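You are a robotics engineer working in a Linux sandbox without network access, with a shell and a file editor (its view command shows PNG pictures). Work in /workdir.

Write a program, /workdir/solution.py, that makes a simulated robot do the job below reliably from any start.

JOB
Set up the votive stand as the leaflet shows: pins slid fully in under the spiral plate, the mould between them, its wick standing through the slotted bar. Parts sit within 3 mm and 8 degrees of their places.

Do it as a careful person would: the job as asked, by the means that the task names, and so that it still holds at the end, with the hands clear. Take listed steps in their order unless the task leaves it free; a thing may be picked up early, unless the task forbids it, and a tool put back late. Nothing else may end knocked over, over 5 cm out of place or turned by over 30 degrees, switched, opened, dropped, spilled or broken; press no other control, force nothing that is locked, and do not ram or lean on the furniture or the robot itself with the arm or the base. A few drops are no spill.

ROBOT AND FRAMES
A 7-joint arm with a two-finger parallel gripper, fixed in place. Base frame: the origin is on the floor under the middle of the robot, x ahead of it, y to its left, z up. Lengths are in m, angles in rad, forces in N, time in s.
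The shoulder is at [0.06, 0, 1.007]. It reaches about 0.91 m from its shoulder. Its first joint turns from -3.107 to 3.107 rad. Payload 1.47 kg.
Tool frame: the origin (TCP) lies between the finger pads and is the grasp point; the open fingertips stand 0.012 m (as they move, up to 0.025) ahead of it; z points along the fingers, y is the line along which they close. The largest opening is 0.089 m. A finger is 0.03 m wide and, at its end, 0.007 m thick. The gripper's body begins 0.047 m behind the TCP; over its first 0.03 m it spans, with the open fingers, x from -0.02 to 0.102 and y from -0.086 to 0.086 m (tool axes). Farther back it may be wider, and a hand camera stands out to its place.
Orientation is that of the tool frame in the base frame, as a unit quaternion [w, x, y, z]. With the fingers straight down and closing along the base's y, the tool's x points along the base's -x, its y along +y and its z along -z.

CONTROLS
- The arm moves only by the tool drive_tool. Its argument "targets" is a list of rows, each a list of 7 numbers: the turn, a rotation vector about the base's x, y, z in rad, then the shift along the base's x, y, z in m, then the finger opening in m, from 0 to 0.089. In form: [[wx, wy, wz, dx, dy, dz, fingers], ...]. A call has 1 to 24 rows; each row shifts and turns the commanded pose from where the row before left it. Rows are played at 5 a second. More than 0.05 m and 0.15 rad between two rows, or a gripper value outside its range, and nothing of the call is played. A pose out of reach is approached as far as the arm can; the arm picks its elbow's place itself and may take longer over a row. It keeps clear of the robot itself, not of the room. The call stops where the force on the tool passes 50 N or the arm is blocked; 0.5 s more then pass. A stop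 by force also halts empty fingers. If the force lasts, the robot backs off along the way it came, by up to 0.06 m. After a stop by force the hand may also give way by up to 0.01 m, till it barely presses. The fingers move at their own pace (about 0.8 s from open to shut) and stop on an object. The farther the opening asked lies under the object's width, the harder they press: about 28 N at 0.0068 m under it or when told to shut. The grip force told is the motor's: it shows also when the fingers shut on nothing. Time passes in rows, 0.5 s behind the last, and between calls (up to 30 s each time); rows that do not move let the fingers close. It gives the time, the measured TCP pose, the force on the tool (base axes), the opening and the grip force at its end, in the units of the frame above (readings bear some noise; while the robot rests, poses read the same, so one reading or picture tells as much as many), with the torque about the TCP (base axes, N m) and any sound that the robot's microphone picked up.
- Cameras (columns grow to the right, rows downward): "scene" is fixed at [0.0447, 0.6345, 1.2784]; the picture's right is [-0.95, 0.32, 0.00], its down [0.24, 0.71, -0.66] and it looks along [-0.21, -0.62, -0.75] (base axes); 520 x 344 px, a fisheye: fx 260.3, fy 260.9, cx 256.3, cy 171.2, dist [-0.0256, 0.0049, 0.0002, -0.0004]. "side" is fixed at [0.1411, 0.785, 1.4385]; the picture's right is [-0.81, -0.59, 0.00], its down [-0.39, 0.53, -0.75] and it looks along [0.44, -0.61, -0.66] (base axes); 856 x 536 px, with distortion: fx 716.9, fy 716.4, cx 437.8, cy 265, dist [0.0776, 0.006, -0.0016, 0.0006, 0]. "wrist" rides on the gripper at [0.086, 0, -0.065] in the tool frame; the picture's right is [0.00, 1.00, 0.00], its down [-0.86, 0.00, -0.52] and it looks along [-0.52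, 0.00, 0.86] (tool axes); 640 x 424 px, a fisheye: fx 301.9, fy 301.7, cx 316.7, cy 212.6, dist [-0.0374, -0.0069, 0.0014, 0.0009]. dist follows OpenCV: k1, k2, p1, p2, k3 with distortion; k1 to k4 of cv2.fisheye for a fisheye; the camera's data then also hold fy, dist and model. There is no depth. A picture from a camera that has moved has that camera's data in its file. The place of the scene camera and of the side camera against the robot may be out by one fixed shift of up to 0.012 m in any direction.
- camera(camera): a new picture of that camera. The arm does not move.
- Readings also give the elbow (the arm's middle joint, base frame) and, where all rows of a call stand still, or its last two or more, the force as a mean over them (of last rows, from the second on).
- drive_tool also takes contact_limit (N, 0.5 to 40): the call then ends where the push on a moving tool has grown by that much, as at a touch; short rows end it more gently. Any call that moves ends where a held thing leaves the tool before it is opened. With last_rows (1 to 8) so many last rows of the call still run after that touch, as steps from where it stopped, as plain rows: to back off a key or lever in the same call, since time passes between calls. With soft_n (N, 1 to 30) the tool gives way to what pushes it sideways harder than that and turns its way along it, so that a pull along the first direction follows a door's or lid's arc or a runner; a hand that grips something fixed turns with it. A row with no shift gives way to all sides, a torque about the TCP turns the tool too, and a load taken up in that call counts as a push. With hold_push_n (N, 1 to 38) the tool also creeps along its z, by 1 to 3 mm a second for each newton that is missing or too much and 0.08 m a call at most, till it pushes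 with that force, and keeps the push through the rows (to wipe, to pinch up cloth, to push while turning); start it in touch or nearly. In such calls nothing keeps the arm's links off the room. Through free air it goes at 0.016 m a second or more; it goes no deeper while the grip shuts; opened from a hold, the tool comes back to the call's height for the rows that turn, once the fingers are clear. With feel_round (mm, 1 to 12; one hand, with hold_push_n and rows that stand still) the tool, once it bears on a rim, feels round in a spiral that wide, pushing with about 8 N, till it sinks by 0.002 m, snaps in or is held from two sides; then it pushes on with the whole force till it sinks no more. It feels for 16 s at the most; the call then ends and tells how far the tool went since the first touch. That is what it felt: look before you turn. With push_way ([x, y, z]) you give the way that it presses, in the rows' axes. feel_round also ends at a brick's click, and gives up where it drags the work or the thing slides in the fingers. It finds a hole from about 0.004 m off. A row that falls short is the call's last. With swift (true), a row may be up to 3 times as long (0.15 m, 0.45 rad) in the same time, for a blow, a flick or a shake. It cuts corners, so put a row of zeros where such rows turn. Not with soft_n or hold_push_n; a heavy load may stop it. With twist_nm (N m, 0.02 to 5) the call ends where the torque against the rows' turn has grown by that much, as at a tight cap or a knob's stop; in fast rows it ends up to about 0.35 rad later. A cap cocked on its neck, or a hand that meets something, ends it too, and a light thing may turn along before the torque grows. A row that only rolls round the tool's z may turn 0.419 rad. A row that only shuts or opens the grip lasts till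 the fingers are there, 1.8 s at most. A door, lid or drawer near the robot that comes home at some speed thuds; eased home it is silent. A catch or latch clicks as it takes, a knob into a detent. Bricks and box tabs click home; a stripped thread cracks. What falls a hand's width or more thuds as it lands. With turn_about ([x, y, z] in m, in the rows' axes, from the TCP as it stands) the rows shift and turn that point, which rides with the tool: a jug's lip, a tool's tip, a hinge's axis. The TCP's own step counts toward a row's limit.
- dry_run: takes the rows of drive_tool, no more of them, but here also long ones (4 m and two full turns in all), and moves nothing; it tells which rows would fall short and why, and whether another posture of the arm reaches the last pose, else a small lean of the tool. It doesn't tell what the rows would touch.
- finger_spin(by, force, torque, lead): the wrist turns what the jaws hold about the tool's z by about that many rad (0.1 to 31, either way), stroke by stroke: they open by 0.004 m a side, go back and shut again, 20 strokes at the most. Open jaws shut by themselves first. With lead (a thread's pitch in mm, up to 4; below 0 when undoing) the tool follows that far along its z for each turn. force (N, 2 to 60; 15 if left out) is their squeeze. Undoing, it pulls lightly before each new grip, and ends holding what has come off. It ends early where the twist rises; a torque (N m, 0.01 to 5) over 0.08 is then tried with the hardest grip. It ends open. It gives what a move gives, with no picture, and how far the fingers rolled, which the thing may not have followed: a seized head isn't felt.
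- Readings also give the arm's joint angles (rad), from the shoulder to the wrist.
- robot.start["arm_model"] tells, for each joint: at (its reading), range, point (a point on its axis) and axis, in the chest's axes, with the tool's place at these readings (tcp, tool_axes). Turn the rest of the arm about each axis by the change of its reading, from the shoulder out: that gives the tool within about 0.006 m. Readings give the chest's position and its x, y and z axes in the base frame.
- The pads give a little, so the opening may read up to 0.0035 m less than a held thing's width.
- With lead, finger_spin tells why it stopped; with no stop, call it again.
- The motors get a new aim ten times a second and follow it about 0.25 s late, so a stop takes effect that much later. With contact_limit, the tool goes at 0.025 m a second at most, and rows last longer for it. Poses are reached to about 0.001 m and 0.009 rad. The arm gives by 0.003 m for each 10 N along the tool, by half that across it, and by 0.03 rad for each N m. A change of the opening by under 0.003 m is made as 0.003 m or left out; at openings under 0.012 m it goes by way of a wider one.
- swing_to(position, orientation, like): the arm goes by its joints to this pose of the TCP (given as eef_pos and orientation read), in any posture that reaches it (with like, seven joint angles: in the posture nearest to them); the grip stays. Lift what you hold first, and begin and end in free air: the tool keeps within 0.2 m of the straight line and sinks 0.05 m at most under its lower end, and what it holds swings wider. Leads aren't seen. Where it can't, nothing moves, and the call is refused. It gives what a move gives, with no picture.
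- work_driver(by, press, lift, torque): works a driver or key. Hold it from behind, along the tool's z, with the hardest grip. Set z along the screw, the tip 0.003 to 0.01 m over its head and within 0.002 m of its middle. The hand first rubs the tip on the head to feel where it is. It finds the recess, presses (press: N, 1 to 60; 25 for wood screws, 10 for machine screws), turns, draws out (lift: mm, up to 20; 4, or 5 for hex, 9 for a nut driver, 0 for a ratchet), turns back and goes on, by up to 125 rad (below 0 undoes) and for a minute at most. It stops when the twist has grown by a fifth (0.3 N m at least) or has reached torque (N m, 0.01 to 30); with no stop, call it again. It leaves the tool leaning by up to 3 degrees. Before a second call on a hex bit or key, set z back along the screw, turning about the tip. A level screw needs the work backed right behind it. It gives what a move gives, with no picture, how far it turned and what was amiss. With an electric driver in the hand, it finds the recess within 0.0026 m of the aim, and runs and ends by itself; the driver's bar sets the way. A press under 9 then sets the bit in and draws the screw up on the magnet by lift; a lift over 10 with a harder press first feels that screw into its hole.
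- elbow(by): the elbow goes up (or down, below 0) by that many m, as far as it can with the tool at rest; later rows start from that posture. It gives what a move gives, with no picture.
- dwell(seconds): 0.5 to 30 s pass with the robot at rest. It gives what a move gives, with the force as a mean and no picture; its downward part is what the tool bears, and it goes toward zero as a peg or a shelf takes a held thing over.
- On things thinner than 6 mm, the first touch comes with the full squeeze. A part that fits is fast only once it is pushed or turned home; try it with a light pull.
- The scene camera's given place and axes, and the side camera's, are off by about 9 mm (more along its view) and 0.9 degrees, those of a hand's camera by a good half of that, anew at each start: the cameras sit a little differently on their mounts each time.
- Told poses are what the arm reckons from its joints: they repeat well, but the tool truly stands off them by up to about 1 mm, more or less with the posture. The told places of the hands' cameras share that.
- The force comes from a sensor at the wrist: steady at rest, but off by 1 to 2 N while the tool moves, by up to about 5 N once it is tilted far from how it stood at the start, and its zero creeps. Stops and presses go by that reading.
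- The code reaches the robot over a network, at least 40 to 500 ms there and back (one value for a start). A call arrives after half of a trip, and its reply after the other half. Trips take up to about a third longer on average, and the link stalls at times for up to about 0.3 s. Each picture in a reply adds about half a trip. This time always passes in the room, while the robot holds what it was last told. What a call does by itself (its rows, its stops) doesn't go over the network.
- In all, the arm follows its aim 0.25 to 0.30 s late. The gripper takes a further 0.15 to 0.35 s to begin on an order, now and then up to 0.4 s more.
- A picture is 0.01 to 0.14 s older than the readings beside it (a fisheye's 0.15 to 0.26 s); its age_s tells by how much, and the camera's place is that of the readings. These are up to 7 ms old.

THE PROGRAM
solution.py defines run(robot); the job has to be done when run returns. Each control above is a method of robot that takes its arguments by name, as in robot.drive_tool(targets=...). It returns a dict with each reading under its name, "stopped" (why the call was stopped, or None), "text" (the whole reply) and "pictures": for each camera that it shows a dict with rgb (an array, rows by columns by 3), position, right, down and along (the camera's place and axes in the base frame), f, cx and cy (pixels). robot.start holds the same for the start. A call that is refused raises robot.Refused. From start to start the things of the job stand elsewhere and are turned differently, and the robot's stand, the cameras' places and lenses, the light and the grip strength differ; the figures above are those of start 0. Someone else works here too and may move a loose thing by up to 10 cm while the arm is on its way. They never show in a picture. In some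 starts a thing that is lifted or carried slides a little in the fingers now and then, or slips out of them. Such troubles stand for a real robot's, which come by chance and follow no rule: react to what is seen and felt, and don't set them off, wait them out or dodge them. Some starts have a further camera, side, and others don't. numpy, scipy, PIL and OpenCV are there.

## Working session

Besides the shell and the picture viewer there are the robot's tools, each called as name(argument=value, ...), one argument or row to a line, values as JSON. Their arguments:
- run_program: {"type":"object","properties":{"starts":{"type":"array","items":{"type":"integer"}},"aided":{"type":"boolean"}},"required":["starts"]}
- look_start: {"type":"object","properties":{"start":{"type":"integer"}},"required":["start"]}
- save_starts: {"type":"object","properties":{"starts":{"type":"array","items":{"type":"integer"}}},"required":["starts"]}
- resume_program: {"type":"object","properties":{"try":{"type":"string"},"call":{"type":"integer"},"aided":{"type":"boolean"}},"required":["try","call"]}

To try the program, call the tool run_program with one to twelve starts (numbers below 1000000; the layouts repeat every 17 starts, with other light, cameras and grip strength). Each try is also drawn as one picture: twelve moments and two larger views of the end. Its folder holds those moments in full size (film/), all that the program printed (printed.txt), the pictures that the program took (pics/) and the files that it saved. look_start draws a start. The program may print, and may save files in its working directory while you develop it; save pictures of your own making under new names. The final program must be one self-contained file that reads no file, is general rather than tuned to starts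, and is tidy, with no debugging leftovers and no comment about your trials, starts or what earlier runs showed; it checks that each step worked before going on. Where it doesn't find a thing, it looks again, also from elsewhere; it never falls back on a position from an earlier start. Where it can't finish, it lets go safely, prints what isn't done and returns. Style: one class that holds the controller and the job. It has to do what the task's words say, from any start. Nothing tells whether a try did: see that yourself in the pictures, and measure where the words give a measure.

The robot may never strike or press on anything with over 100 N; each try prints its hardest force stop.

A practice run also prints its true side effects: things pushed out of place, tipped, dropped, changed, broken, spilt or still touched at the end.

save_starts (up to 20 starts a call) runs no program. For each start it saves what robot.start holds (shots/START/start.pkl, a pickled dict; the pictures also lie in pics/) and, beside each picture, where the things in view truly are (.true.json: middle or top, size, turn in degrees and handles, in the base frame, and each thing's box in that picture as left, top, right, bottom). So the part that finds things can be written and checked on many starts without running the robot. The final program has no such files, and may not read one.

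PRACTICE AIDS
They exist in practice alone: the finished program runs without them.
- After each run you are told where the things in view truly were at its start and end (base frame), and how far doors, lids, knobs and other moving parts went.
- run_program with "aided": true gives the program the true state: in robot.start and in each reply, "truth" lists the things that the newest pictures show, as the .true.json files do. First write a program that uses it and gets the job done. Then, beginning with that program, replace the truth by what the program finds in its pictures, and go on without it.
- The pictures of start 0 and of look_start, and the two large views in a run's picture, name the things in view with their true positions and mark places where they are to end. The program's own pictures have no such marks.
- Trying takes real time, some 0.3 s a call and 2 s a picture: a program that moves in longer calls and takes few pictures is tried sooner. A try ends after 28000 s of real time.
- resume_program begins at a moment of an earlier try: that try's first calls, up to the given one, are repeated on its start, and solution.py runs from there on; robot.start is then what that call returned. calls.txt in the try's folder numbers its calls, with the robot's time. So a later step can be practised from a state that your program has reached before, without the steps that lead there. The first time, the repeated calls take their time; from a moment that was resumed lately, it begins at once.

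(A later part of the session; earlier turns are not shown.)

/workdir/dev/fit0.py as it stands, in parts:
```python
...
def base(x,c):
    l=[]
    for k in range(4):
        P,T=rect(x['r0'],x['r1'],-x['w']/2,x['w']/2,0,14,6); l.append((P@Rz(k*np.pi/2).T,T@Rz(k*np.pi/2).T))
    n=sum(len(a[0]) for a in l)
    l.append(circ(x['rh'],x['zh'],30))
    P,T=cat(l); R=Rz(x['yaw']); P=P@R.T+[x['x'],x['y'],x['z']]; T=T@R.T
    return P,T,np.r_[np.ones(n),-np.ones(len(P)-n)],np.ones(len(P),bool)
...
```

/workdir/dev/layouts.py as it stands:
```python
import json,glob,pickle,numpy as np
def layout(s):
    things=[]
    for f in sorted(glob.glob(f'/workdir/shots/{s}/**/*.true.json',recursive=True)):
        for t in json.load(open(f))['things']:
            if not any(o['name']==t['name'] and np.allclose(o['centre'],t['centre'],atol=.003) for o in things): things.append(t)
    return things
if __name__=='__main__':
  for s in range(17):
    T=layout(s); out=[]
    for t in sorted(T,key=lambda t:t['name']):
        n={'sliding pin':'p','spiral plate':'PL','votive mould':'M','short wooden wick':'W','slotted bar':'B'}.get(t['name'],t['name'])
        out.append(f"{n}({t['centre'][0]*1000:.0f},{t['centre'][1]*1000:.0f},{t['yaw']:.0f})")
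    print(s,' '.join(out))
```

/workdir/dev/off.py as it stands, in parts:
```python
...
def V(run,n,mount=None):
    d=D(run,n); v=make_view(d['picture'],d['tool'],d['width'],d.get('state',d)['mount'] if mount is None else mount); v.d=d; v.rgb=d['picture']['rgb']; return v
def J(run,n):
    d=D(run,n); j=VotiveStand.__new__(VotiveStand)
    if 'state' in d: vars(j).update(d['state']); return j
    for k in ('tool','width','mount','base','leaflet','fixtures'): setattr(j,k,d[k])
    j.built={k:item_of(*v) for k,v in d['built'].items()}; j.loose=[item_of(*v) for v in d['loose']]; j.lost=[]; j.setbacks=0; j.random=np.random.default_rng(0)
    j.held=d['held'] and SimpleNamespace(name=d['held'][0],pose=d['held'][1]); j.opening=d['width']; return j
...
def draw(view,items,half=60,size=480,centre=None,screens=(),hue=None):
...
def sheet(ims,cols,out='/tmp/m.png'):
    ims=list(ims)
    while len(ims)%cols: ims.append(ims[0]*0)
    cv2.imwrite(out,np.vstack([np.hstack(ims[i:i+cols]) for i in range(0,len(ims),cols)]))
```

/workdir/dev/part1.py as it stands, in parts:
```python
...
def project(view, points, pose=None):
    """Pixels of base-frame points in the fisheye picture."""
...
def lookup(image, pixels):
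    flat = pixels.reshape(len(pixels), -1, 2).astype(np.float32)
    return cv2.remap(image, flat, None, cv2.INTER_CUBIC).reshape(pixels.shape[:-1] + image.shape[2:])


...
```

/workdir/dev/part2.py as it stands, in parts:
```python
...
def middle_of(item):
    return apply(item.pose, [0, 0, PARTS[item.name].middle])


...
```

run_program(
  starts=[1,4,5],
  aided=true,
)

```text
start 1: the program ran to its end; ended at 690 s after 456 calls; force stops 0; side effects: none; picture: runs/015_start1/film.png
truly, at the start (base frame, m): sliding pin middle [0.427, 0.313, 0.736], turned 153.0 degrees; sliding pin middle [0.452, 0.387, 0.736], turned -90.0 degrees; sliding pin middle [0.563, 0.411, 0.736], turned -90.0 degrees; sliding pin middle [0.545, 0.441, 0.736], turned -73.0 degrees; spiral plate middle [0.452, 0.193, 0.733], turned -77.0 degrees; votive mould middle [0.663, 0.423, 0.745], turned 112.0 degrees; short wooden wick middle [0.672, 0.175, 0.763], turned -90.0 degrees; slotted bar middle [0.672, 0.065, 0.735], turned -90.0 degrees; votive stand leaflet middle [0.819, 0.311, 0.848], turned -93.0 degrees
truly, at the end (base frame, m): sliding pin middle [0.554, 0.3, 0.739], turned 180.0 degrees; sliding pin middle [0.587, 0.332, 0.739], turned -90.0 degrees; sliding pin middle [0.587, 0.269, 0.739], turned -89.0 degrees; sliding pin middle [0.618, 0.301, 0.739], turned -90.0 degrees; spiral plate middle [0.586, 0.292, 0.743], turned -92.0 degrees; votive mould middle [0.587, 0.3, 0.761], turned 104.0 degrees; short wooden wick middle [0.587, 0.3, 0.781], turned -90.0 degrees; slotted bar middle [0.587, 0.299, 0.79], turned -89.0 degrees; votive stand leaflet middle [0.819, 0.311, 0.848], turned -93.0 degrees
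 0.99
[ 684.4|454]    refine bar [102, 103, 104] (586.0,300.3,785.2 y-90.0 l0.0) -> (586.5,299.3,785.4 y-88.6 l0.6) support 0.97
[ 684.4|454] inspect first pin:0.20 second pin:0.15 third pin:0.20 fourth pin:0.19 plate:0.26 mould:0.37 wick:0.28 bar:0.42 
[ 686.1|455] set_fingers 40.0 -> 39.9 force 0.1 F [0.3, 0.0, 0.3] 
The votive stand is set up.
                                                                                                                                                                                                                                                                                                                                                                                                                                                                                                                                                                                                                                                                                                                                                                                                                                                                                                                                                                                                                                                                                                                                                                                                                                                                                                                                                                                                                                                                                                                                                                                                                                                                                                                                                                                                                                                                                                                                                                            
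EVENTS inject pin | !the pin slipped from the fingers | hunt pin l1 z2 t0.92 | +first | +second | +third | inject pin | !the pin slipped from the fingers | hunt pin l1 z4 t0.77 | +fourth | +plate | +mould | +wick | +bar | maxj3 2.7
missing [] cpu 50

start 4: the program ran to its end; ended at 697 s after 432 calls; force stops 0; side effects: none; picture: runs/015_start4/film.png
truly, at the start (base frame, m): sliding pin middle [0.503, 0.308, 0.736], turned -91.0 degrees; sliding pin middle [0.588, 0.32, 0.736], turned -121.0 degrees; sliding pin middle [0.657, 0.304, 0.736], turned -50.0 degrees; sliding pin middle [0.644, 0.343, 0.736], turned 13.0 degrees; spiral plate middle [0.464, 0.058, 0.733], turned -137.0 degrees; votive mould middle [0.753, 0.308, 0.745], turned 120.0 degrees; short wooden wick middle [0.722, 0.075, 0.763], turned -90.0 degrees; slotted bar middle [0.722, -0.035, 0.735], turned -90.0 degrees
truly, at the end (base frame, m): sliding pin middle [0.637, 0.232, 0.739], turned -89.0 degrees; sliding pin middle [0.669, 0.2, 0.739], turned -90.0 degrees; sliding pin middle [0.637, 0.168, 0.739], turned -91.0 degrees; sliding pin middle [0.605, 0.2, 0.739], turned 1.0 degrees; spiral plate middle [0.637, 0.192, 0.743], turned -92.0 degrees; votive mould middle [0.637, 0.2, 0.761], turned 120.0 degrees; short wooden wick middle [0.636, 0.201, 0.781], turned -90.0 degrees; slotted bar middle [0.637, 0.2, 0.79], turned -90.0 degrees
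0.94
[ 690.5|430]    refine bar [100, 101, 102] (636.3,200.5,785.4 y-89.9 l0.0) -> (636.1,200.1,785.4 y-89.6 l0.3) support 0.92
[ 690.5|430] inspect first pin:0.31 second pin:0.16 third pin:0.15 fourth pin:0.14 plate:0.49 mould:0.19 wick:0.23 bar:0.20 
[ 692.4|431] set_fingers 40.0 -> 40.0 force 0.0 F [0.0, 0.2, -0.5] 
The votive stand is set up.
                                                                                                                                                                                                                                                                                                                                                                                                                                                                                                                                                                                                                                                                                                                                                                                                                                                                                                                                                                                                                                                                                                                                                                                                                                                                                                                                                                                                                                                                                                                                                                                                                                                                                                                                                                                                                                                                                                                                                                            
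EVENTS inject pin | !the pin slipped from the fingers | hunt pin l1 z1 t0.96 | +first | +second | +third | inject pin | !the pin slipped from the fingers | hunt pin l2 z4 t0.79 | +fourth | +plate | +mould | +wick | +bar | maxj3 2.8
missing [] cpu 51

start 5: the program ran to its end; ended at 1278 s after 776 calls; force stops 0; side effects: cs wick is still touched; picture: runs/015_start5/film.png
truly, at the start (base frame, m): sliding pin middle [0.444, 0.337, 0.736], turned -125.0 degrees; sliding pin middle [0.531, 0.413, 0.736], turned -52.0 degrees; sliding pin middle [0.73, 0.337, 0.736], turned -49.0 degrees; sliding pin middle [0.622, 0.435, 0.736], turned -113.0 degrees; spiral plate middle [0.488, 0.109, 0.733], turned -139.0 degrees; votive mould middle [0.739, 0.446, 0.745], turned 91.0 degrees; short wooden wick middle [0.722, 0.175, 0.763], turned -90.0 degrees; slotted bar middle [0.722, 0.065, 0.735], turned -90.0 degrees
truly, at the end (base frame, m): sliding pin middle [0.637, 0.332, 0.739], turned -90.0 degrees; sliding pin middle [0.605, 0.3, 0.739], turned -89.0 degrees; sliding pin middle [0.637, 0.269, 0.739], turned 0.0 degrees; sliding pin middle [0.669, 0.3, 0.739], turned 0.0 degrees; spiral plate middle [0.637, 0.292, 0.743], turned -92.0 degrees; votive mould middle [0.637, 0.3, 0.761], turned 91.0 degrees; short wooden wick middle [0.549, 0.122, 0.774], turned -165.0 degrees; slotted bar middle [0.722, 0.065, 0.735], turned -90.0 degrees; votive stand leaflet middle [0.884, 0.379, 0.848], turned -92.0 degrees
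                                                                                                                                                                                                                                                                                                                                                                                                                                                                                                                                                                                                                                                                                                                                                                                                                                                                                                                                                                                                                                                                                                                                                                                                                                                             
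EVENTS inject pin | !the pin slipped from the fingers | hunt pin l2 z-6 t0.88 | hunt bar l17 z11 t1.01 | hunt bar l13 z15 t1.31 | !the arm does not get to its goal | hunt pin l1 z-2 t0.97 | +first | +second | inject pin | !the pin slipped from the fingers | hunt pin l1 z4 t0.75 | +third | !there is no room to take the pin | inject pin | !the pin slipped from the fingers | hunt pin l1 z5 t0.83 | +fourth | +plate | +mould | REAL-SLIP wick | !the wick slipped from the fingers | hunt wick l101 z17 t1.12 | !the wick slipped from the fingers | hunt wick l105 z21 t1.02 | down | hunt wick l84 z0 t1.05 | down | hunt wick l84 z0 t1.04 | down | hunt wick l96 z10 t1.11 | !the arm stopped in row 19: the arm was blocked (forearm on s | !the arm stopped in row 4: the arm was blocked (forearm on so | !the arm stopped in row 5: the arm was blocked (forearm on so | !the arm stopped in row 4: the arm was blocked (forearm on so | !the arm stopped in row 5: the arm was blocked (forearm on so | !the arm stopped in row 2: the arm was blocked; the commanded | !the arm stopped in row 5: the arm was blocked (forearm on so | !the arm stopped in row 4: the arm was blocked (forearm on so | !the arm stopped in row 4: the arm was blocked; the commanded | maxj3 2.6
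missing ['wick', 'bar'] cpu 149
```

```bash
cd /workdir; cat > dev/log.sh <<'E'
#!/bin/sh
# log.sh dir from to : compact log between two robot times
awk -v a=$2 -v b=$3 '{t=substr($0,2,6)+0} /^\[/ && t>=a && t<=b {if(/   refine/){c++; if(c>1) next} else c=0; if(/ look / && !L) {l=$0; next}; if(l&&0){print l; l=""}; print}' L=$4 /workdir/runs/$1/printed.txt | sed 's/  */ /g' | cut -c1-${5:-190}
E
chmod +x dev/log.sh; dev/log.sh 015_start5 50 200; echo ......; grep -n "no room" -B3 -A12 runs/015_start5/printed.txt | cut -c1-220 | grep -v refine | head -24; echo ....;  dev/log.sh 015_start5 760 1140 | grep -v "settle\|refine"
```

```text
[ 51.7|34] drive {} -> (627.7,337.0,953.1 h-72.9 p30.5 r-0.2) miss [ 112.9 -113.2 -11.8] F [-0.1, -0.1, 0.0] w 22.0 
[ 66.4|43] survey bar(721.6,64.4,730.5 y89.8 l0.0) wick(721.4,175.1,722.5 y92.1 l0.0) mould(739.1,445.5,718.5 y58.4 l0.0) plate(494.0,115.1,718.5 y-138.4 l0.0) pin(729.9,336.9,718.5 y129.2 l
[ 66.4|43] plan_fitting first pin place (636.4,262.4,759.5 h89.9 p10.0 r0.0) 
[ 66.4|43] TAKE pin (729.9,336.9,718.5 y129.2 l0.0) tool (725.0,332.9,756.5 h39.2 p10.0 r0.0)
[ 74.3|44] set_fingers 22.0 -> 22.0 force 0.1 F [-0.6, -0.1, 0.7] 
[ 78.0|45] drive {} -> (720.7,331.4,966.1 h38.4 p10.5 r0.2) miss [ -4.3 -1.5 156.5] F [-0.3, 0.1, 0.1] w 22.0 
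[ 79.1|47] refine pin [14] (728.9,335.9,718.5 y129.2 l0.0) -> (729.1,336.3,718.5 y128.9 l0.0) support 0.92
[ 83.9|50] refine pin [15] (729.1,336.3,718.5 y128.9 l0.0) -> (728.8,336.5,718.5 y130.0 l0.0) support 1.00
[ 86.7|52] settle miss [ 0.14 -0.38 0.26] turn [ 0.06 -0.11 -0.01] 
[ 89.2|53] drive {'contact_limit': 4} -> (723.9,332.5,756.6 h40.0 p10.1 r0.0) miss [-0.1 0.5 0.1] F [-0.4, -0.4, 0.2] w 22.0 
[ 90.7|54] set_fingers 0.0 -> 8.0 force 27.7 F [-0.3, -0.3, 0.2] 
[ 92.2|55] INJECT pin
[ 92.2|55] !! the pin slipped from the fingers
[ 93.2|56] set_fingers 29.6 -> 29.6 force 0.0 F [-0.3, -0.4, 0.2] 
[ 97.1|57] drive {} -> (729.1,318.8,957.7 h49.7 p15.3 r-0.1) miss [-11.1 78.4 0.2] F [-0.2, 0.3, 0.4] w 29.6 
[ 100.1|60] drive {} -> (729.3,318.7,959.2 h48.9 p15.4 r-0.1) miss [ 18.7 -9. 119.1] F [-0.2, -0.1, 0.5] w 29.6 
[ 102.4|63] drive {} -> (729.2,320.2,958.7 h47.8 p15.3 r-0.1) miss [ 71.1 -83.1 1.2] F [-0.1, -0.1, 0.0] w 29.6 
[ 103.5|65] HUNT pin [16, 17, 18] [659.0, 267.0, 718.0] [799.0, 407.0, 778.0] -> (728.4,336.1,712.3 y43.6 l1.7) trust 0.88 err [-1.8 -1.3 -7.7] tilt 0 cpu 3
[ 108.3|66] drive {} -> (727.9,319.4,965.9 h47.1 p15.4 r-0.7) miss [213.1 89.2 1. ] F [-0.3, -0.2, 0.0] w 29.6 
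[ 110.5|69] drive {} -> (727.1,320.3,965.9 h46.6 p15.4 r-0.6) miss [ 212.3 -129.9 1. ] F [-0.3, -0.4, 0.3] w 29.6 
[ 115.7|72] drive {} -> (726.2,322.9,966.4 h46.8 p15.5 r-0.7) miss [ 311.4 -217.3 1.5] F [-0.6, -0.3, 0.2] w 29.6 
[ 118.0|75] drive {} -> (725.7,322.0,966.0 h46.1 p15.4 r-0.7) miss [310.9 181.8 1.1] F [-0.4, -0.1, 0.4] w 29.6 
[ 127.5|78] drive {} -> (726.2,321.2,966.3 h46.3 p15.4 r-0.6) miss [111.4 181. 1.4] F [-0.6, 0.1, 0.1] w 29.6 
[ 129.7|81] drive {} -> (725.2,325.7,967.2 h45.2 p15.3 r-0.7) miss [ 110.4 -214.5 2.3] F [-0.6, -0.2, 0.3] w 29.6 
[ 130.8|83] HUNT bar [19, 20, 21, 22, 23, 24] [346.0, -80.0, 718.0] [896.0, 660.0, 750.0] -> (720.5,25.5,730.0 y-94.4 l17.1) trust 1.01 err [ -1.5 -40.6 -1.7] tilt 0 cpu 8
[ 152.4|84] set_fingers 29.6 -> 29.6 force 0.1 F [-0.4, -0.2, 0.3] 
[ 155.3|85] drive {} -> (714.0,118.2,967.5 h114.5 p4.9 r-0.3) miss [ 7.3 83.1 106.8] F [-0.1, 0.0, 0.4] w 29.6 
[ 157.8|88] drive {} -> (719.2,99.7,968.5 h104.0 p3.6 r-0.8) miss [ -6.6 58.7 107.8] F [-0.1, 0.0, 0.0] w 29.6 
[ 160.6|91] drive {} -> (726.7,80.7,969.6 h78.3 p2.7 r-1.0) miss [-11.2 55.6 108.9] F [-0.2, 0.1, 0.2] w 29.6 
[ 163.3|94] drive {} -> (728.5,72.1,970.8 h60.2 p2.0 r-1.4) miss [ 1.5 63.8 110.1] F [-0.1, 0.0, 0.2] w 29.6 
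[ 167.2|98] drive {} -> (730.3,63.6,971.5 h30.7 p1.2 r-1.7) miss [ 22.7 50.8 110.8] F [0.4, -0.3, -0.1] w 29.6 
[ 168.4|100] HUNT bar [25, 26, 27, 28, 29] [605.0, -91.0, 718.0] [835.0, 139.0, 830.0] -> (723.0,65.0,733.3 y-90.2 l13.5) trust 1.31 err [ 0.1 -0.1 1.7] tilt 0 cpu 7
[ 168.4|100] survey pin(728.4,336.1,712.3 y43.6 l1.7) wick(628.4,708.0,722.5 y-86.6 l0.0) mould(738.9,445.5,718.5 y90.0 l0.0) plate(494.1,115.5,718.5 y131.9 l0.0) pin(442.4,337.2,718.5 y145.
[ 168.4|100] plan_fitting first pin place (636.4,262.4,759.5 h89.9 p10.0 r0.0) 
[ 168.4|100] TAKE pin (728.4,336.1,712.3 y43.6 l1.7) stray tool (723.2,330.8,750.1 h43.5 p11.6 r-0.3)
[ 177.0|101] set_fingers 22.0 -> 21.6 force 0.0 F [-0.1, -0.3, 0.3] 
[ 178.1|102] drive {} -> (730.2,121.9,973.3 h33.6 p3.4 r-1.6) miss [ 6.8 -208.7 169.3] F [-0.1, 0.0, 0.4] w 21.6 
[ 179.3|104] refine pin [30] (728.4,336.1,712.3 y43.6 l1.7) -> (728.8,338.8,713.5 y43.4 l1.5) support 0.88
[ 180.6|105] drive {} -> (732.1,131.8,963.8 h34.0 p3.3 r-1.6) miss [ 8.5 -201.8 182.6] F [-0.1, 0.0, 0.2] w 21.6 
[ 181.7|107] refine pin [31] (728.8,338.8,713.5 y43.4 l1.5) -> (728.7,338.8,713.5 y43.2 l1.6) support 0.90
[ 184.1|109] drive {} -> (734.2,147.9,950.8 h34.5 p3.3 r-1.6) miss [ 11.2 -185.9 173.9] F [-0.3, -0.1, 0.0] w 21.6 
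[ 186.4|111] drive {} -> (736.8,170.4,931.4 h35.5 p3.9 r-1.7) miss [ 13.6 -163.5 154.6] F [-0.1, 0.2, 0.3] w 21.6 
[ 187.3|112] drive {} -> (736.8,170.4,931.3 h35.5 p3.9 r-1.7) miss [ 13. -163. 153.9] F [-0.2, 0.1, 0.3] w 21.6 
[ 188.6|113] drive {} -> (737.3,185.5,918.5 h36.4 p3.9 r-1.7) miss [ 13.5 -147.9 141.2] F [0.0, 0.0, 0.1] w 21.6 
[ 189.8|114] drive {} -> (738.3,199.8,905.2 h36.9 p4.4 r-1.7) miss [ 15. -133.7 127.7] F [-0.3, -0.1, 0.3] w 21.6 
[ 191.1|115] drive {} -> (738.8,214.7,893.0 h37.4 p4.9 r-1.7) miss [ 15.5 -119.1 115.8] F [-0.3, -0.5, 0.2] w 21.6 
[ 192.3|116] drive {} -> (739.2,228.8,879.1 h38.4 p5.4 r-1.8) miss [ 15.4 -104.9 102.1] F [0.0, -0.2, 0.4] w 21.6 
[ 193.6|117] drive {} -> (738.8,243.7,866.6 h39.3 p5.9 r-1.3) miss [ 15.6 -90.1 89.5] F [-0.3, -0.2, 0.2] w 21.6 
[ 195.1|118] drive {} -> (738.0,265.5,845.9 h39.7 p6.3 r-1.4) miss [ 14.2 -68.2 68.3] F [-0.5, -0.3, 0.1] w 21.6 
[ 196.2|119] drive {} -> (737.7,273.1,838.9 h40.4 p6.9 r-1.2) miss [ 14.7 -60.4 62. ] F [-0.3, -0.1, -0.1] w 21.6 
[ 197.5|120] drive {} -> (736.2,287.2,825.7 h40.7 p7.4 r-1.3) miss [ 12.5 -46.9 48.8] F [-0.2, 0.0, 0.2] w 21.6 
[ 198.6|121] drive {} -> (736.0,294.1,818.3 h41.3 p7.9 r-0.8) miss [ 12.8 -39.1 41.6] F [-0.3, -0.5, 0.5] w 21.6 
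[ 198.6|121] !! the arm does not get to its goal
[ 199.6|122] set_fingers 22.0 -> 21.6 force 0.1 F [-0.3, -0.4, 0.5] 
......
230-[ 476.9|288] look 73 (513.9,451.0,964.4 h-0.5 p35.7 r-0.0) w 21.6 J [1.0, 0.3, -0.1, 1.8, -0.7, 0.7, 1.4]
231-[ 476.9|288] survey bar(723.0,65.0,733.3 y-90.2 l13.5) wick(720.6,175.2,722.5 y-83.9 l0.0) mould(738.5,445.8,718.5 y45.0 l0.0) plate(493.5,115.2,718.5 y-138.4 l0.0) pin(712.0,42.9,718.5 y97.1 l0.0) (cpu 2.5)
232-[ 476.9|288] plan_fitting fourth pin NONE 
233:[ 476.9|288] !! there is no room to take the pin
234:Setback: there is no room to take the pin.
235-[ 482.9|291] look 74 (515.3,230.4,964.6 h0.0 p36.1 r0.0) w 21.6 J [0.8, -0.1, -0.3, 2.4, -0.8, 0.4, 1.2]
236-[ 486.1|294] look 75 (513.6,449.6,964.7 h0.0 p36.1 r0.0) w 21.6 J [1.0, 0.3, -0.1, 1.8, -0.7, 0.7, 1.4]
237-[ 491.2|297] look 76 (415.1,540.8,964.9 h0.0 p36.1 r0.0) w 21.6 J [1.2, 0.4, -0.0, 1.6, -0.7, 0.9, 1.5]
238-[ 495.5|300] look 77 (414.6,140.1,964.6 h0.3 p35.9 r0.1) w 21.6 J [0.8, -0.7, -0.4, 2.8, -1.0, 0.6, 1.2]
239-[ 495.5|300] survey bar(723.0,65.0,733.3 y-90.2 l13.5) wick(720.9,174.8,722.5 y-84.8 l0.0) mould(738.6,445.9,718.5 y45.0 l0.0) plate(493.5,115.0,718.5 y-138.4 l0.0) pin(443.2,336.9,718.5 y-120.8 l0.0) (cpu 8.4)
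240-[ 495.5|300] plan_fitting fourth pin place (636.5,338.7,760.2 h-90.1 p0.0 r0.0) 
241-[ 495.5|300] TAKE pin (443.2,336.9,718.5 y-120.8 l0.0)  tool (446.8,342.9,757.2 h-120.8 p0.0 r0.0)
242-[ 503.0|301] set_fingers 22.0 -> 21.6 force 0.0 F [-1.0, 0.0, 0.6] 
243-[ 509.2|304] look 78 (447.2,343.4,807.7 h-120.8 p-0.0 r-0.2) w 21.6 J [0.9, 0.4, -0.2, 2.0, 0.1, 0.7, 2.8]
245-[ 511.6|307] look 79 (448.4,342.6,783.4 h-124.9 p-0.1 r-0.1) w 21.6 J [0.9, 0.4, -0.2, 2.0, 0.1, 0.7, 2.8]
--
553-Setback: the arm stopped in row 3: the arm was blocked (forearm on something outside); the commanded pose is now the measured one.
554-Not done: wick, bar.
555-                                                                                                                                                                                                                        
556:EVENTS inject pin | !the pin slipped from the fingers | hunt pin l2 z-6 t0.88 | hunt bar l17 z11 t1.01 | hunt bar l13 z15 t1.31 | !the arm does not get to its goal | hunt pin l1 z-2 t0.97 | +first | +second | inject 
557-missing ['wick', 'bar'] cpu 149
....
[ 767.2|468] survey bar(723.0,65.0,733.3 y-90.2 l13.5) wick(720.8,175.1,722.5 y-86.3 l0.0) 
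[ 767.2|468] plan_fitting wick place (636.4,296.2,824.6 h89.9 p15.0 r0.0) 
[ 767.2|468] TAKE wick (720.8,175.1,722.5 y-86.3 l0.0) tool (721.1,171.0,806.6 h93.7 p15.0 r0.0)
[ 769.9|469] set_fingers 24.0 -> 24.0 force 0.0 F [-0.9, -0.4, 1.0] 
[ 772.8|470] drive {} -> (732.1,169.1,964.3 h-29.9 p0.4 r-0.1) miss [-3.8 2.8 95.6] F [-0.4, -0.4, 0.8] w 24.0 
[ 776.4|473] drive {} -> (728.8,181.8,963.8 h26.2 p0.4 r-0.0) miss [-0.8 -8.3 95.1] F [0.0, 0.2, 0.7] w 24.0 
[ 790.9|486] drive {'contact_limit': 4} -> (721.9,171.2,806.3 h87.0 p14.3 r-0.5) miss [ 0.2 0.4 -0.3] F [-0.3, -0.3, 0.5] w 24.0 
[ 792.6|487] set_fingers 0.0 -> 1.2 force 23.7 F [0.2, 0.2, 0.5] 
[ 797.0|491] !! the wick slipped from the fingers
[ 798.5|492] set_fingers 24.0 -> 24.0 force 0.0 F [-0.2, -0.6, 0.1] 
[ 819.1|507] HUNT wick [120, 121, 122, 123, 124] [570.0, 115.0, 718.0] [800.0, 345.0, 830.0] -> (719.2,175.3,735.5 y52.6 l101.5) trust 1.12 err [-0.2 -0.3 -1.2] tilt 101 cpu 5
[ 839.3|516] inspect first pin:0.29 second pin:0.35 third pin:0.18 fourth pin:0.07 plate:0.26 mould:0.10 
[ 852.0|524] survey bar(723.0,65.0,733.3 y-90.2 l13.5) wick(719.2,175.3,735.5 y52.6 l101.5) 
[ 852.0|524] plan_fitting wick NONE 
[ 852.0|524] plan_rescue rest cost 42.2 (-7.4,-0.0,29.9 h0.0 p-10.0 r0.0) lean 91.5 
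[ 852.0|524] TAKE wick (719.2,175.3,735.5 y52.6 l101.5) stray tool (681.5,206.6,746.4 h-39.6 p-0.0 r-0.0)
[ 853.5|525] set_fingers 24.0 -> 24.0 force 0.0 F [-0.7, 0.1, 0.6] 
[ 879.6|544] drive {'contact_limit': 4} -> (681.4,206.9,746.0 h-39.4 p-0.5 r-0.2) miss [ 0.2 0.4 -0.2] F [-0.4, -0.5, 0.7] w 24.0 
[ 881.2|545] set_fingers 0.0 -> 12.8 force 27.7 F [-0.4, -0.3, 1.0] 
[ 882.7|546] !! the wick slipped from the fingers
[ 884.4|547] set_fingers 24.0 -> 24.0 force 0.0 F [-0.3, -0.3, 0.7] 
[ 905.7|562] HUNT wick [134, 135, 136, 137, 138] [575.0, 85.0, 718.0] [805.0, 315.0, 830.0] -> (710.5,162.3,739.9 y-134.6 l105.2) trust 1.02 err [-0. -0. -1.3] tilt 105 cpu 5
[ 926.2|571] inspect first pin:0.29 second pin:0.35 third pin:0.18 fourth pin:0.07 plate:0.34 mould:0.17 
[ 935.1|577] survey bar(723.0,65.0,733.3 y-90.2 l13.5) wick(710.5,162.3,739.9 y-134.6 l105.2) 
[ 935.1|577] plan_fitting wick NONE 
[ 935.1|577] plan_rescue rest cost 45.3 (11.8,-0.0,31.7 h0.0 p27.5 r0.0) lean 92.7 
[ 935.1|577] TAKE wick (710.5,162.3,739.9 y-134.6 l105.2) stray tool (672.1,200.9,750.7 h134.9 p15.0 r0.0)
[ 936.9|578] set_fingers 24.0 -> 24.0 force 0.0 F [-0.8, -0.6, 1.3] 
[ 958.5|592] drive {'contact_limit': 4} -> (671.1,200.8,748.8 h135.0 p15.3 r0.5) miss [-0.8 0.1 -1.6] F [-0.1, -0.2, 0.5] w 24.0 
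[ 960.0|593] set_fingers 0.0 -> 12.8 force 28.1 F [-0.1, 0.1, 1.7] 
[ 967.4|596] drive {'contact_limit': 3} -> (542.6,191.4,749.1 h110.4 p27.3 r-0.1) miss [ 0.5 -0.9 10.1] stopped in row 8: F [-0.1, -0.2, 0.5] w 12.8 
[ 968.9|597] set_fingers 24.0 -> 23.6 force 0.1 F [0.0, -0.1, 0.2] 
[ 970.5|598] set_down (560.9,143.6,727.8 y-159.1 l93.6) joints [-0.576, 0.703, 0.862, 2.004, -0.07, 0.73, -1.698] 
[ 971.6|599] set_fingers 24.0 -> 23.6 force 0.2 F [0.1, -0.3, 0.2] 
[ 992.0|614] HUNT wick [148, 149, 150, 151, 152] [432.0, 65.0, 718.0] [662.0, 295.0, 830.0] -> (530.3,223.6,718.6 y20.5 l83.6) trust 1.05 err [-3.1 7.3 -2.1] tilt 96 cpu 5
[1012.9|623] inspect first pin:0.29 second pin:0.35 third pin:0.18 fourth pin:0.07 plate:0.27 mould:0.12 
[1027.4|632] survey bar(723.0,65.0,733.3 y-90.2 l13.5) wick(530.3,223.6,718.6 y20.5 l83.6) 
[1027.4|632] plan_fitting wick NONE 
[1027.4|632] plan_rescue rest cost 9.1 (-25.9,-0.0,71.4 h0.0 p52.5 r0.0) lean 1.1 
[1027.4|632] TAKE wick (530.3,223.6,718.6 y20.5 l83.6) stray tool (553.9,160.6,752.8 h-69.4 p-30.0 r-0.0)
[1029.4|633] set_fingers 24.0 -> 23.6 force 0.0 F [-0.8, -0.2, 1.4] 
[1050.5|647] drive {'contact_limit': 4} -> (554.8,160.6,753.8 h-69.1 p-29.6 r-0.4) miss [ 0.5 -0.1 0.1] F [0.2, -0.2, 0.4] w 23.6 
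[1051.9|648] set_fingers 0.0 -> 12.8 force 27.8 F [0.2, -0.3, 0.6] 
[1065.8|652] drive {'contact_limit': 3} -> (541.7,145.5,783.1 h-75.8 p52.4 r-0.0) miss [-0.5 -0.5 2.4] stopped in row 11 F [-0.6, -0.2, 1.9] w 12.8 
[1067.7|653] set_fingers 24.0 -> 24.0 force 0.0 F [-0.8, 0.0, 1.4] 
[1069.3|654] set_down (547.2,120.9,711.0 y14.1 l1.0) joints [-1.511, -1.201, 1.908, 1.892, 0.265, 1.021, 1.7] 
[1070.4|655] set_fingers 24.0 -> 24.0 force 0.1 F [-0.9, 0.1, 1.2] 
[1091.3|670] HUNT wick [162, 163, 164, 165, 166] [432.0, 5.0, 718.0] [662.0, 235.0, 830.0] -> (545.6,128.1,718.9 y14.4 l83.6) trust 1.04 err [-2.7 7.6 -1.7] tilt 96 cpu 5
[1111.9|679] inspect first pin:0.29 second pin:0.35 third pin:0.18 fourth pin:0.07 plate:0.32 mould:0.22 
[1123.5|687] survey bar(723.0,65.0,733.3 y-90.2 l13.5) wick(545.6,128.1,718.9 y14.4 l83.6) 
[1123.5|687] plan_fitting wick NONE 
[1123.5|687] plan_rescue rest cost 9.1 (-24.3,0.0,71.6 h0.0 p52.5 r0.0) lean 1.1 
[1123.5|687] TAKE wick (545.6,128.1,718.9 y14.4 l83.6) stray tool (562.6,62.6,751.6 h-75.4 p-30.0 r-0.0)
[1125.6|688] set_fingers 24.0 -> 24.0 force 0.0 F [-0.6, 0.0, 1.2] 
```

```bash
cd /workdir; dev/log.sh 015_start5 1125 1280 1 200 | grep -v "settle\|refine" | head -30; grep -n "look 13[0-4]" runs/015_start5/printed.txt | cut -c1-120;  cat > /tmp/a.py <<'E'
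import sys,time; sys.path.insert(0,'dev')
from off import *
ims=[]
run=(15,5)
j=J(run,153); it=[i for i in j.loose if i.name=='wick'][0]
for n in range(148,153):
    v=V(run,n); ims.append(draw(v,[('stray wick',it.pose)],half=100,size=400,centre=project(v,middle_of(it)[None])[0]))
j=J(run,125); it=[i for i in j.loose if i.name=='wick'][0]
for n in (120,122,124,133,136):
    v=V(run,n); ims.append(draw(v,[('stray wick',it.pose)],half=100,size=400,centre=project(v,middle_of(it)[None])[0]))
sheet(ims,5)
E
python3 /tmp/a.py; ls runs/015_start5/film
```

```text
[1125.6|688] set_fingers 24.0 -> 24.0 force 0.0 F [-0.6, 0.0, 1.2] 
[1130.4|691] look 172 (569.1,79.9,830.4 h-37.1 p0.0 r0.0) w 24.0 J [-2.4, -0.4, 2.5, 2.0, 0.4, 0.8, 0.6]
[1135.7|694] look 173 (566.4,105.0,830.3 h52.7 p-0.1 r0.1) w 24.0 J [-2.4, -0.4, 2.6, 2.0, 0.3, 0.8, -0.9]
[1142.3|697] look 174 (562.7,63.2,789.3 h-75.4 p-30.0 r-0.3) w 24.0 J [-2.6, -0.6, 2.4, 1.9, 1.0, 1.2, 0.6]
[1144.7|700] look 175 (561.3,62.8,765.5 h-75.2 p-29.5 r-0.5) w 24.0 J [-2.6, -0.7, 2.4, 1.9, 1.0, 1.2, 0.6]
[1152.4|708] drive {'contact_limit': 4} -> (563.0,63.1,752.2 h-74.9 p-29.8 r-0.6) miss [ 0.6 -0.1 -0.2] F [0.5, -0.1, 0.6] w 24.0 
[1154.1|709] set_fingers 0.0 -> 12.8 force 27.4 F [0.5, 0.1, 0.7] 
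[1167.3|713] drive {'contact_limit': 3} -> (543.1,113.7,783.0 h-79.7 p52.5 r-0.2) miss [ 0.5 -0.7 2.8] stopped in row 11 F [-0.2, -0.5, 2.0] w 12.8 
[1168.8|714] set_fingers 24.0 -> 23.6 force 0.1 F [-0.3, -0.1, 1.7] 
[1170.5|715] set_down (547.1,90.1,711.4 y9.7 l0.7) joints [-1.552, -1.201, 1.901, 1.92, 0.272, 1.016, 1.702] 
[1171.5|716] set_fingers 24.0 -> 23.6 force 0.1 F [-0.6, -0.3, 1.4] 
[1175.9|719] look 176 (537.6,75.5,861.0 h-125.5 p0.1 r-0.2) w 23.6 J [-1.7, -0.7, 1.8, 2.1, 0.8, 1.1, 1.8]
[1180.0|722] look 177 (556.7,75.7,860.5 h-55.2 p0.1 r0.2) w 23.6 J [-1.9, -0.5, 2.0, 2.0, 0.6, 1.0, 0.7]
[1183.9|725] look 178 (563.3,93.9,861.0 h14.3 p0.0 r0.0) w 23.6 J [-2.1, -0.4, 2.2, 2.0, 0.4, 0.9, -0.4]
[1188.1|728] look 179 (548.7,107.0,860.7 h84.5 p-0.2 r0.0) w 23.6 J [-2.2, -0.3, 2.4, 2.1, 0.3, 0.9, -1.4]
[1192.2|731] look 180 (531.4,96.9,861.0 h154.5 p-0.1 r0.1) w 23.6 J [-2.3, -0.2, 2.5, 2.2, 0.2, 0.8, -2.6]
[1192.2|731] HUNT wick [176, 177, 178, 179, 180] [432.0, -25.0, 718.0] [662.0, 205.0, 830.0] -> (563.7,13.3,728.5 y12.6 l96.2) trust 1.11 err [ 0.3 -0.9 -0.7] tilt 96 cpu 5
[1200.9|734] look 181 (620.1,307.0,851.4 h156.3 p0.1 r-0.2) w 23.6 J [-2.3, -0.8, 2.6, 1.4, 0.4, 1.1, -2.4]
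[1206.9|737] look 182 (649.3,311.8,849.8 h41.7 p0.1 r-0.1) w 23.6 J [-2.2, -1.0, 2.3, 1.2, 0.7, 1.3, -0.6]
[1212.9|740] look 183 (641.7,284.1,850.8 h-73.3 p-0.2 r0.1) w 23.6 J [-2.0, -1.1, 2.0, 1.3, 0.9, 1.3, 1.3]
[1212.9|740] inspect first pin:0.29 second pin:0.35 third pin:0.18 fourth pin:0.07 plate:0.38 mould:0.26 
[1220.2|744] look 184 (514.5,229.7,965.1 h-0.1 p36.1 r-0.0) w 23.6 J [0.1, -0.1, 0.4, 2.4, -0.7, 0.4, 1.1]
[1223.4|747] look 185 (514.4,450.9,964.4 h-0.1 p36.1 r-0.0) w 23.6 J [0.4, 0.4, 0.6, 1.8, -1.0, 0.9, 1.5]
[1223.4|747] survey bar(723.0,65.0,733.3 y-90.2 l13.5) wick(563.7,13.3,728.5 y12.6 l96.2) 
[1223.4|747] plan_fitting wick NONE 
[1223.4|747] plan_rescue rest cost 12.1 (-26.9,-0.0,36.5 h0.0 p60.0 r0.0) lean 6.2 
[1223.4|747] TAKE wick (563.7,13.3,728.5 y12.6 l96.2) stray tool (556.0,48.0,751.2 h102.4 p-30.0 r-0.0)
[1226.0|748] set_fingers 24.0 -> 23.6 force 0.1 F [-0.6, -0.5, 1.5] 
[1231.0|751] look 186 (567.2,38.8,832.4 h-45.4 p-0.4 r0.0) w 23.6 J [-0.2, 0.3, 0.3, 2.1, -0.1, 0.8, 1.0]
[1236.2|754] look 187 (568.2,64.0,831.1 h44.5 p0.4 r0.0) w 23.6 J [-0.4, 0.4, 0.5, 2.0, -0.2, 0.8, -0.5]
397:[ 858.1|528] look 130 (705.7,191.9,835.3 h-27.3 p0.1 r-0.1) w 24.0 J [0.2, 0.9, 0.1, 1.2, -0.1, 1.1, 0.8]
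398:[ 863.4|531] look 131 (697.3,215.2,836.2 h62.7 p-0.1 r0.2) w 24.0 J [0.1, 0.9, 0.4, 1.2, -0.3, 1.2, -0.6]
399:[ 869.1|534] look 132 (681.4,205.6,802.7 h-39.9 p-0.0 r-0.1) w 24.0 J [0.3, 0.8, 0.1, 1.3, -0.1, 1.0, 1.0]
401:[ 871.5|537] look 133 (681.3,206.6,778.3 h-39.4 p0.4 r-0.0) w 24.0 J [0.3, 0.8, 0.1, 1.3, -0.1, 0.9, 1.0]
409:[ 889.1|550] look 134 (681.3,183.6,859.8 h-117.0 p-0.2 r0.0) w 24.0 J [0.4, 0.7, -0.2, 1.3, 0.1, 1.1, 2.3]
00_0s.png
01_36s.png
02_83s.png
03_127s.png
04_209s.png
05_292s.png
06_455s.png
07_634s.png
08_833s.png
09_976s.png
10_1141s.png
11_1278s.png
```

View /tmp/m.png

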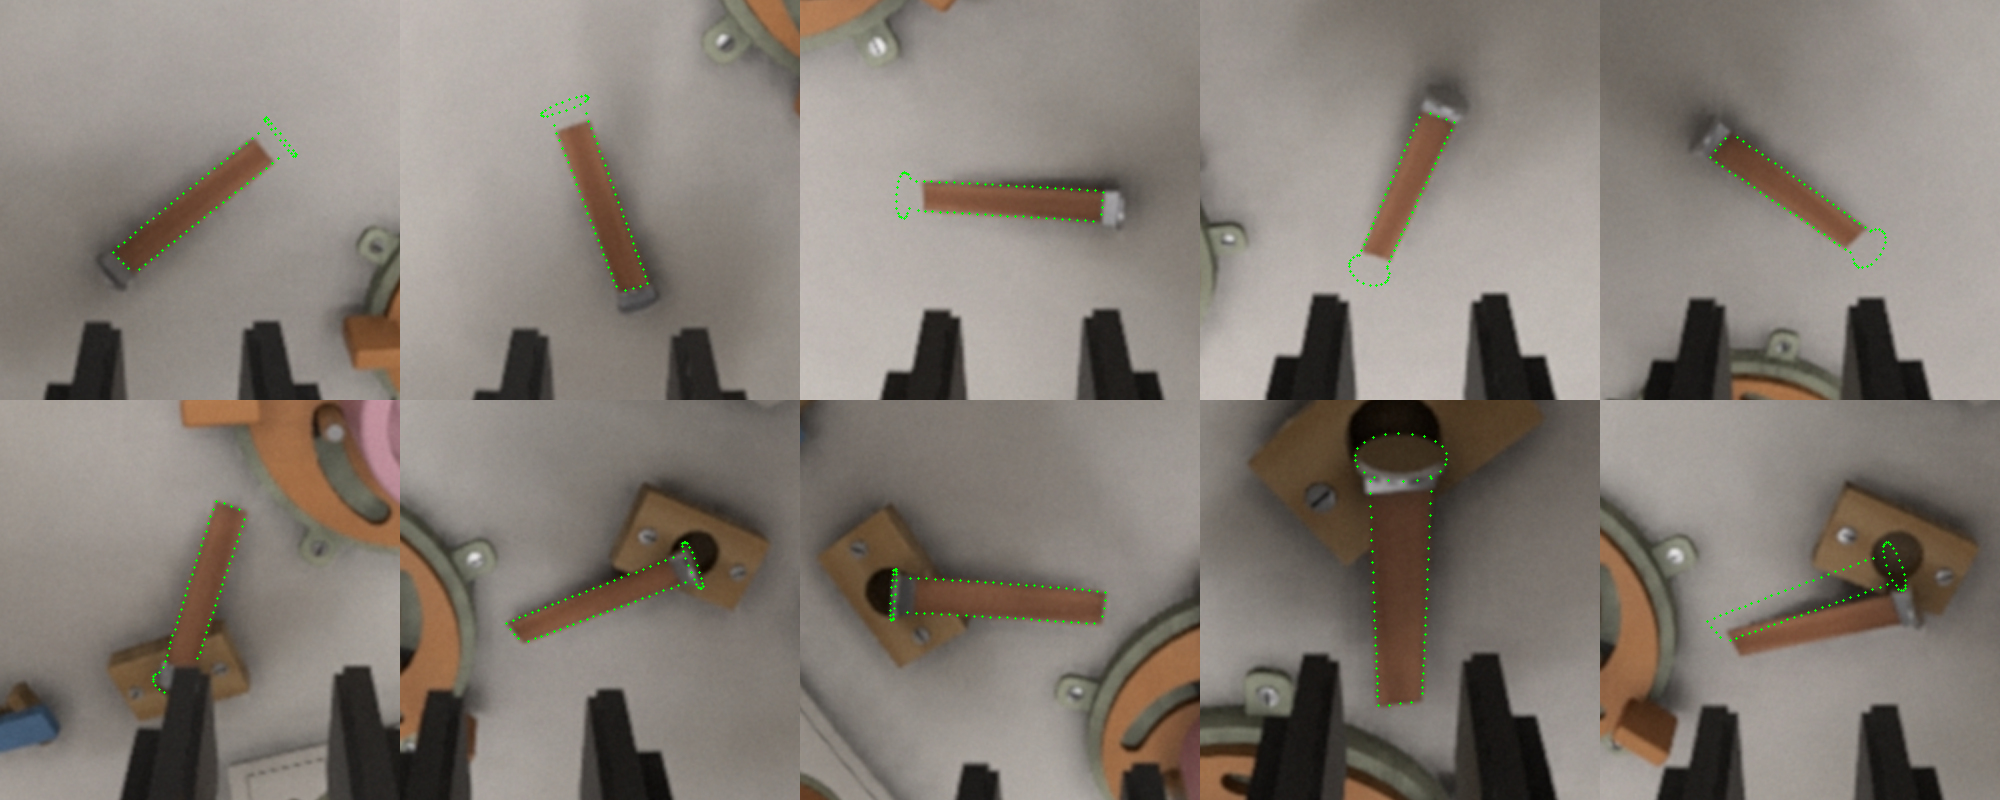

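View /workdir/runs/015_start5/film.png

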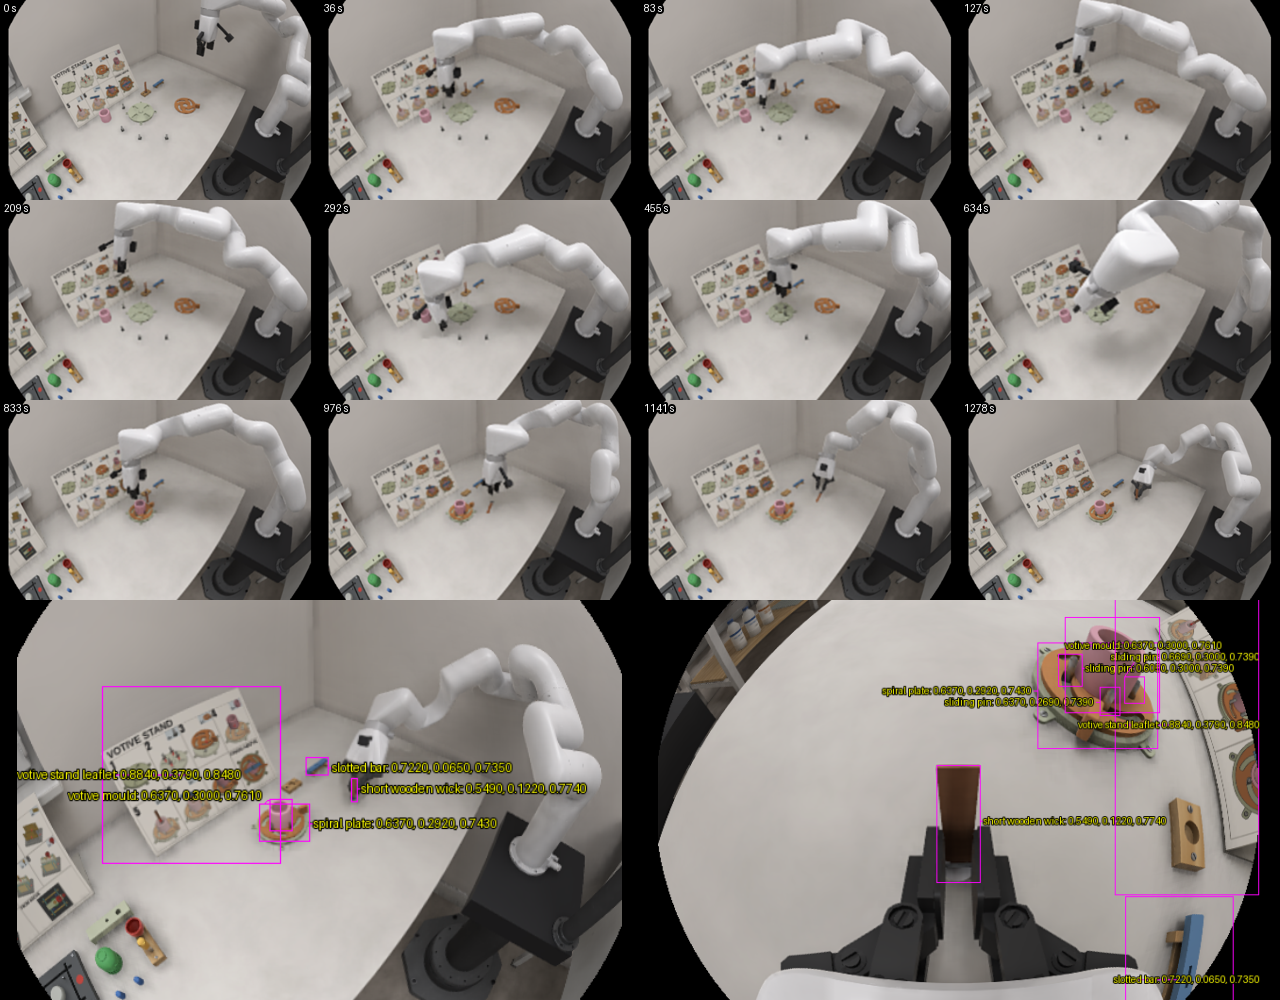

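```bash
cd /workdir; dev/log.sh 015_start5 1240 1275 1 230 | grep -v "settle\|refine" | head -12; cat > /tmp/a.py <<'E'
import sys,time; sys.path.insert(0,'dev')
from off import *
ims=[]
for run,n in (((15,5),2),((15,4),2),((15,1),2),((14,3),2)):
    j=J(run,11); v=V(run,n,j.mount)
    xs=np.arange(1100.,150,-2.5); ys=np.arange(800.,-600,-2.5)
    pts=np.stack(np.meshgrid(xs,ys,[j.base[2,3]],indexing='ij'),-1)[:,:,0]
    im=lookup(v.rgb[:,:,::-1].astype(np.float32),project(v,pts)).clip(0,255).astype(np.uint8).copy()
    for y in range(-500,800,100):
        u=int((800-y)/2.5); cv2.line(im,(u,0),(u,12),(0,0,255)); cv2.putText(im,str(y),(u-12,24),0,.35,(0,0,255))
    for x in range(200,1100,100):
        u=int((1100-x)/2.5); cv2.line(im,(0,u),(12,u),(0,0,255)); cv2.putText(im,str(x),(14,u+4),0,.35,(0,0,255))
    cv2.putText(im,str(np.round(j.base[:2,3])),(40,370),0,.5,(0,255,255)); ims.append(im)
sheet(ims,2)
E
python3 /tmp/a.py; python3 dev/layouts.py | cut -c1-200 | head -20
```

```text
[1241.0|757] look 188 (556.5,47.6,799.3 h102.2 p-29.9 r0.0) w 23.6 J [-0.2, 0.4, 0.5, 2.1, -0.9, 1.0, -0.8]
[1243.5|760] look 189 (555.8,48.9,774.1 h102.7 p-30.1 r0.0) w 23.6 J [-0.1, 0.5, 0.5, 2.1, -1.0, 0.9, -0.8]
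[1246.7|762] drive {'contact_limit': 4} -> (555.7,48.5,749.9 h101.6 p-29.4 r0.2) miss [-0.2 0.6 -0.3] F [-0.1, -0.2, 1.3] w 23.6 
[1248.2|763] set_fingers 0.0 -> 12.8 force 28.4 F [-0.2, -0.3, 1.4] 
[1254.7|765] !! the arm stopped in row 19: the arm was blocked (forearm on something outside); the commanded pose is now the measured one
[1257.4|766] !! the arm stopped in row 4: the arm was blocked (forearm on something outside); the commanded pose is now the measured one
[1259.3|767] !! the arm stopped in row 5: the arm was blocked (forearm on something outside); the commanded pose is now the measured one
[1262.1|768] !! the arm stopped in row 4: the arm was blocked (forearm on something outside); the commanded pose is now the measured one
[1264.0|769] !! the arm stopped in row 5: the arm was blocked (forearm on something outside); the commanded pose is now the measured one
[1266.3|770] !! the arm stopped in row 2: the arm was blocked; the commanded pose is now the measured one
[1268.2|771] !! the arm stopped in row 5: the arm was blocked (forearm on something outside); the commanded pose is now the measured one
[1270.1|772] !! the arm stopped in row 4: the arm was blocked (forearm on something outside); the commanded pose is now the measured one
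0 W(672,175,-90) p(518,394,-93) p(538,477,-67) p(456,396,-72) p(653,503,-82) B(672,65,-90) PL(454,151,-120) M(666,411,107)
1 W(672,175,-90) p(427,313,153) p(452,387,-90) p(563,411,-90) p(545,441,-73) B(672,65,-90) PL(452,193,-77) M(663,423,112) votive stand leaflet(819,311,-93)
2 W(672,125,-90) p(627,399,-56) p(509,401,-107) p(475,328,-112) p(641,434,-82) B(672,8,-88) PL(445,71,70) M(705,436,106)
3 W(672,125,-90) p(619,373,-33) p(628,451,68) p(558,393,-125) p(435,325,162) B(672,15,-90) PL(419,153,149) M(720,425,102)
4 W(722,75,-90) p(503,308,-91) p(588,320,-121) p(657,304,-50) p(644,343,13) B(722,-35,-90) PL(464,58,-137) M(753,308,120)
5 W(722,175,-90) p(444,337,-125) p(531,413,-52) p(730,337,-49) p(622,435,-113) B(722,65,-90) PL(488,109,-139) M(739,446,91)
6 W(672,75,-90) p(454,274,-93) p(580,300,-74) p(470,316,-123) p(524,343,111) B(672,-35,-90) PL(440,60,-9) M(643,365,103) votive stand leaflet(805,88,-86)
7 W(672,175,-90) p(420,376,63) p(508,449,-72) p(504,395,-129) p(470,485,48) B(672,65,-90) PL(488,122,-74) M(677,447,156)
8 W(672,175,-90) p(436,345,-67) p(412,457,-106) p(552,436,-111) p(698,505,-116) B(672,65,-90) PL(459,128,-81) M(654,444,116)
9 W(722,75,-90) p(572,354,-104) p(516,380,-120) p(631,347,62) p(710,380,-47) B(722,-35,-90) PL(486,119,-81) M(817,350,-176)
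10 W(722,125,-90) p(552,374,-63) p(535,425,-93) p(522,339,-90) p(664,387,-83) B(722,15,-90) PL(496,44,-85) M(708,474,8)
11 W(672,175,-90) p(471,295,-128) p(453,397,-150) p(514,415,-71) p(637,502,91) B(672,65,-90) PL(479,80,-80) M(663,408,9)
12 W(672,25,-90) p(614,248,-98) p(422,214,-115) p(660,290,-69) p(565,328,-100) B(672,-85,-90) PL(460,-65,25) M(647,356,83)
13 W(722,75,-90) p(560,355,105) p(704,327,-82) p(532,254,-66) p(653,317,-81) B(722,-35,-90) PL(480,56,-103) M(706,404,81)
14 W(672,25,-90) p(465,269,-68) p(406,209,-178) p(437,225,-176) p(461,308,-60) B(672,-85,-90) PL(436,-34,108) M(659,286,82) weight pin(532,580,90)
15 W(722,175,-90) p(535,394,-66) p(503,424,-79) p(507,343,-57) p(619,411,70) B(722,65,-90) PL(502,140,-73) M(712,475,116)
16 W(672,25,-90) p(452,261,82) p(422,204,-171) p(688,262,-74) p(549,319,-94) B(672,-85,-90) PL(449,-24,-77) M(685,352,86)
```

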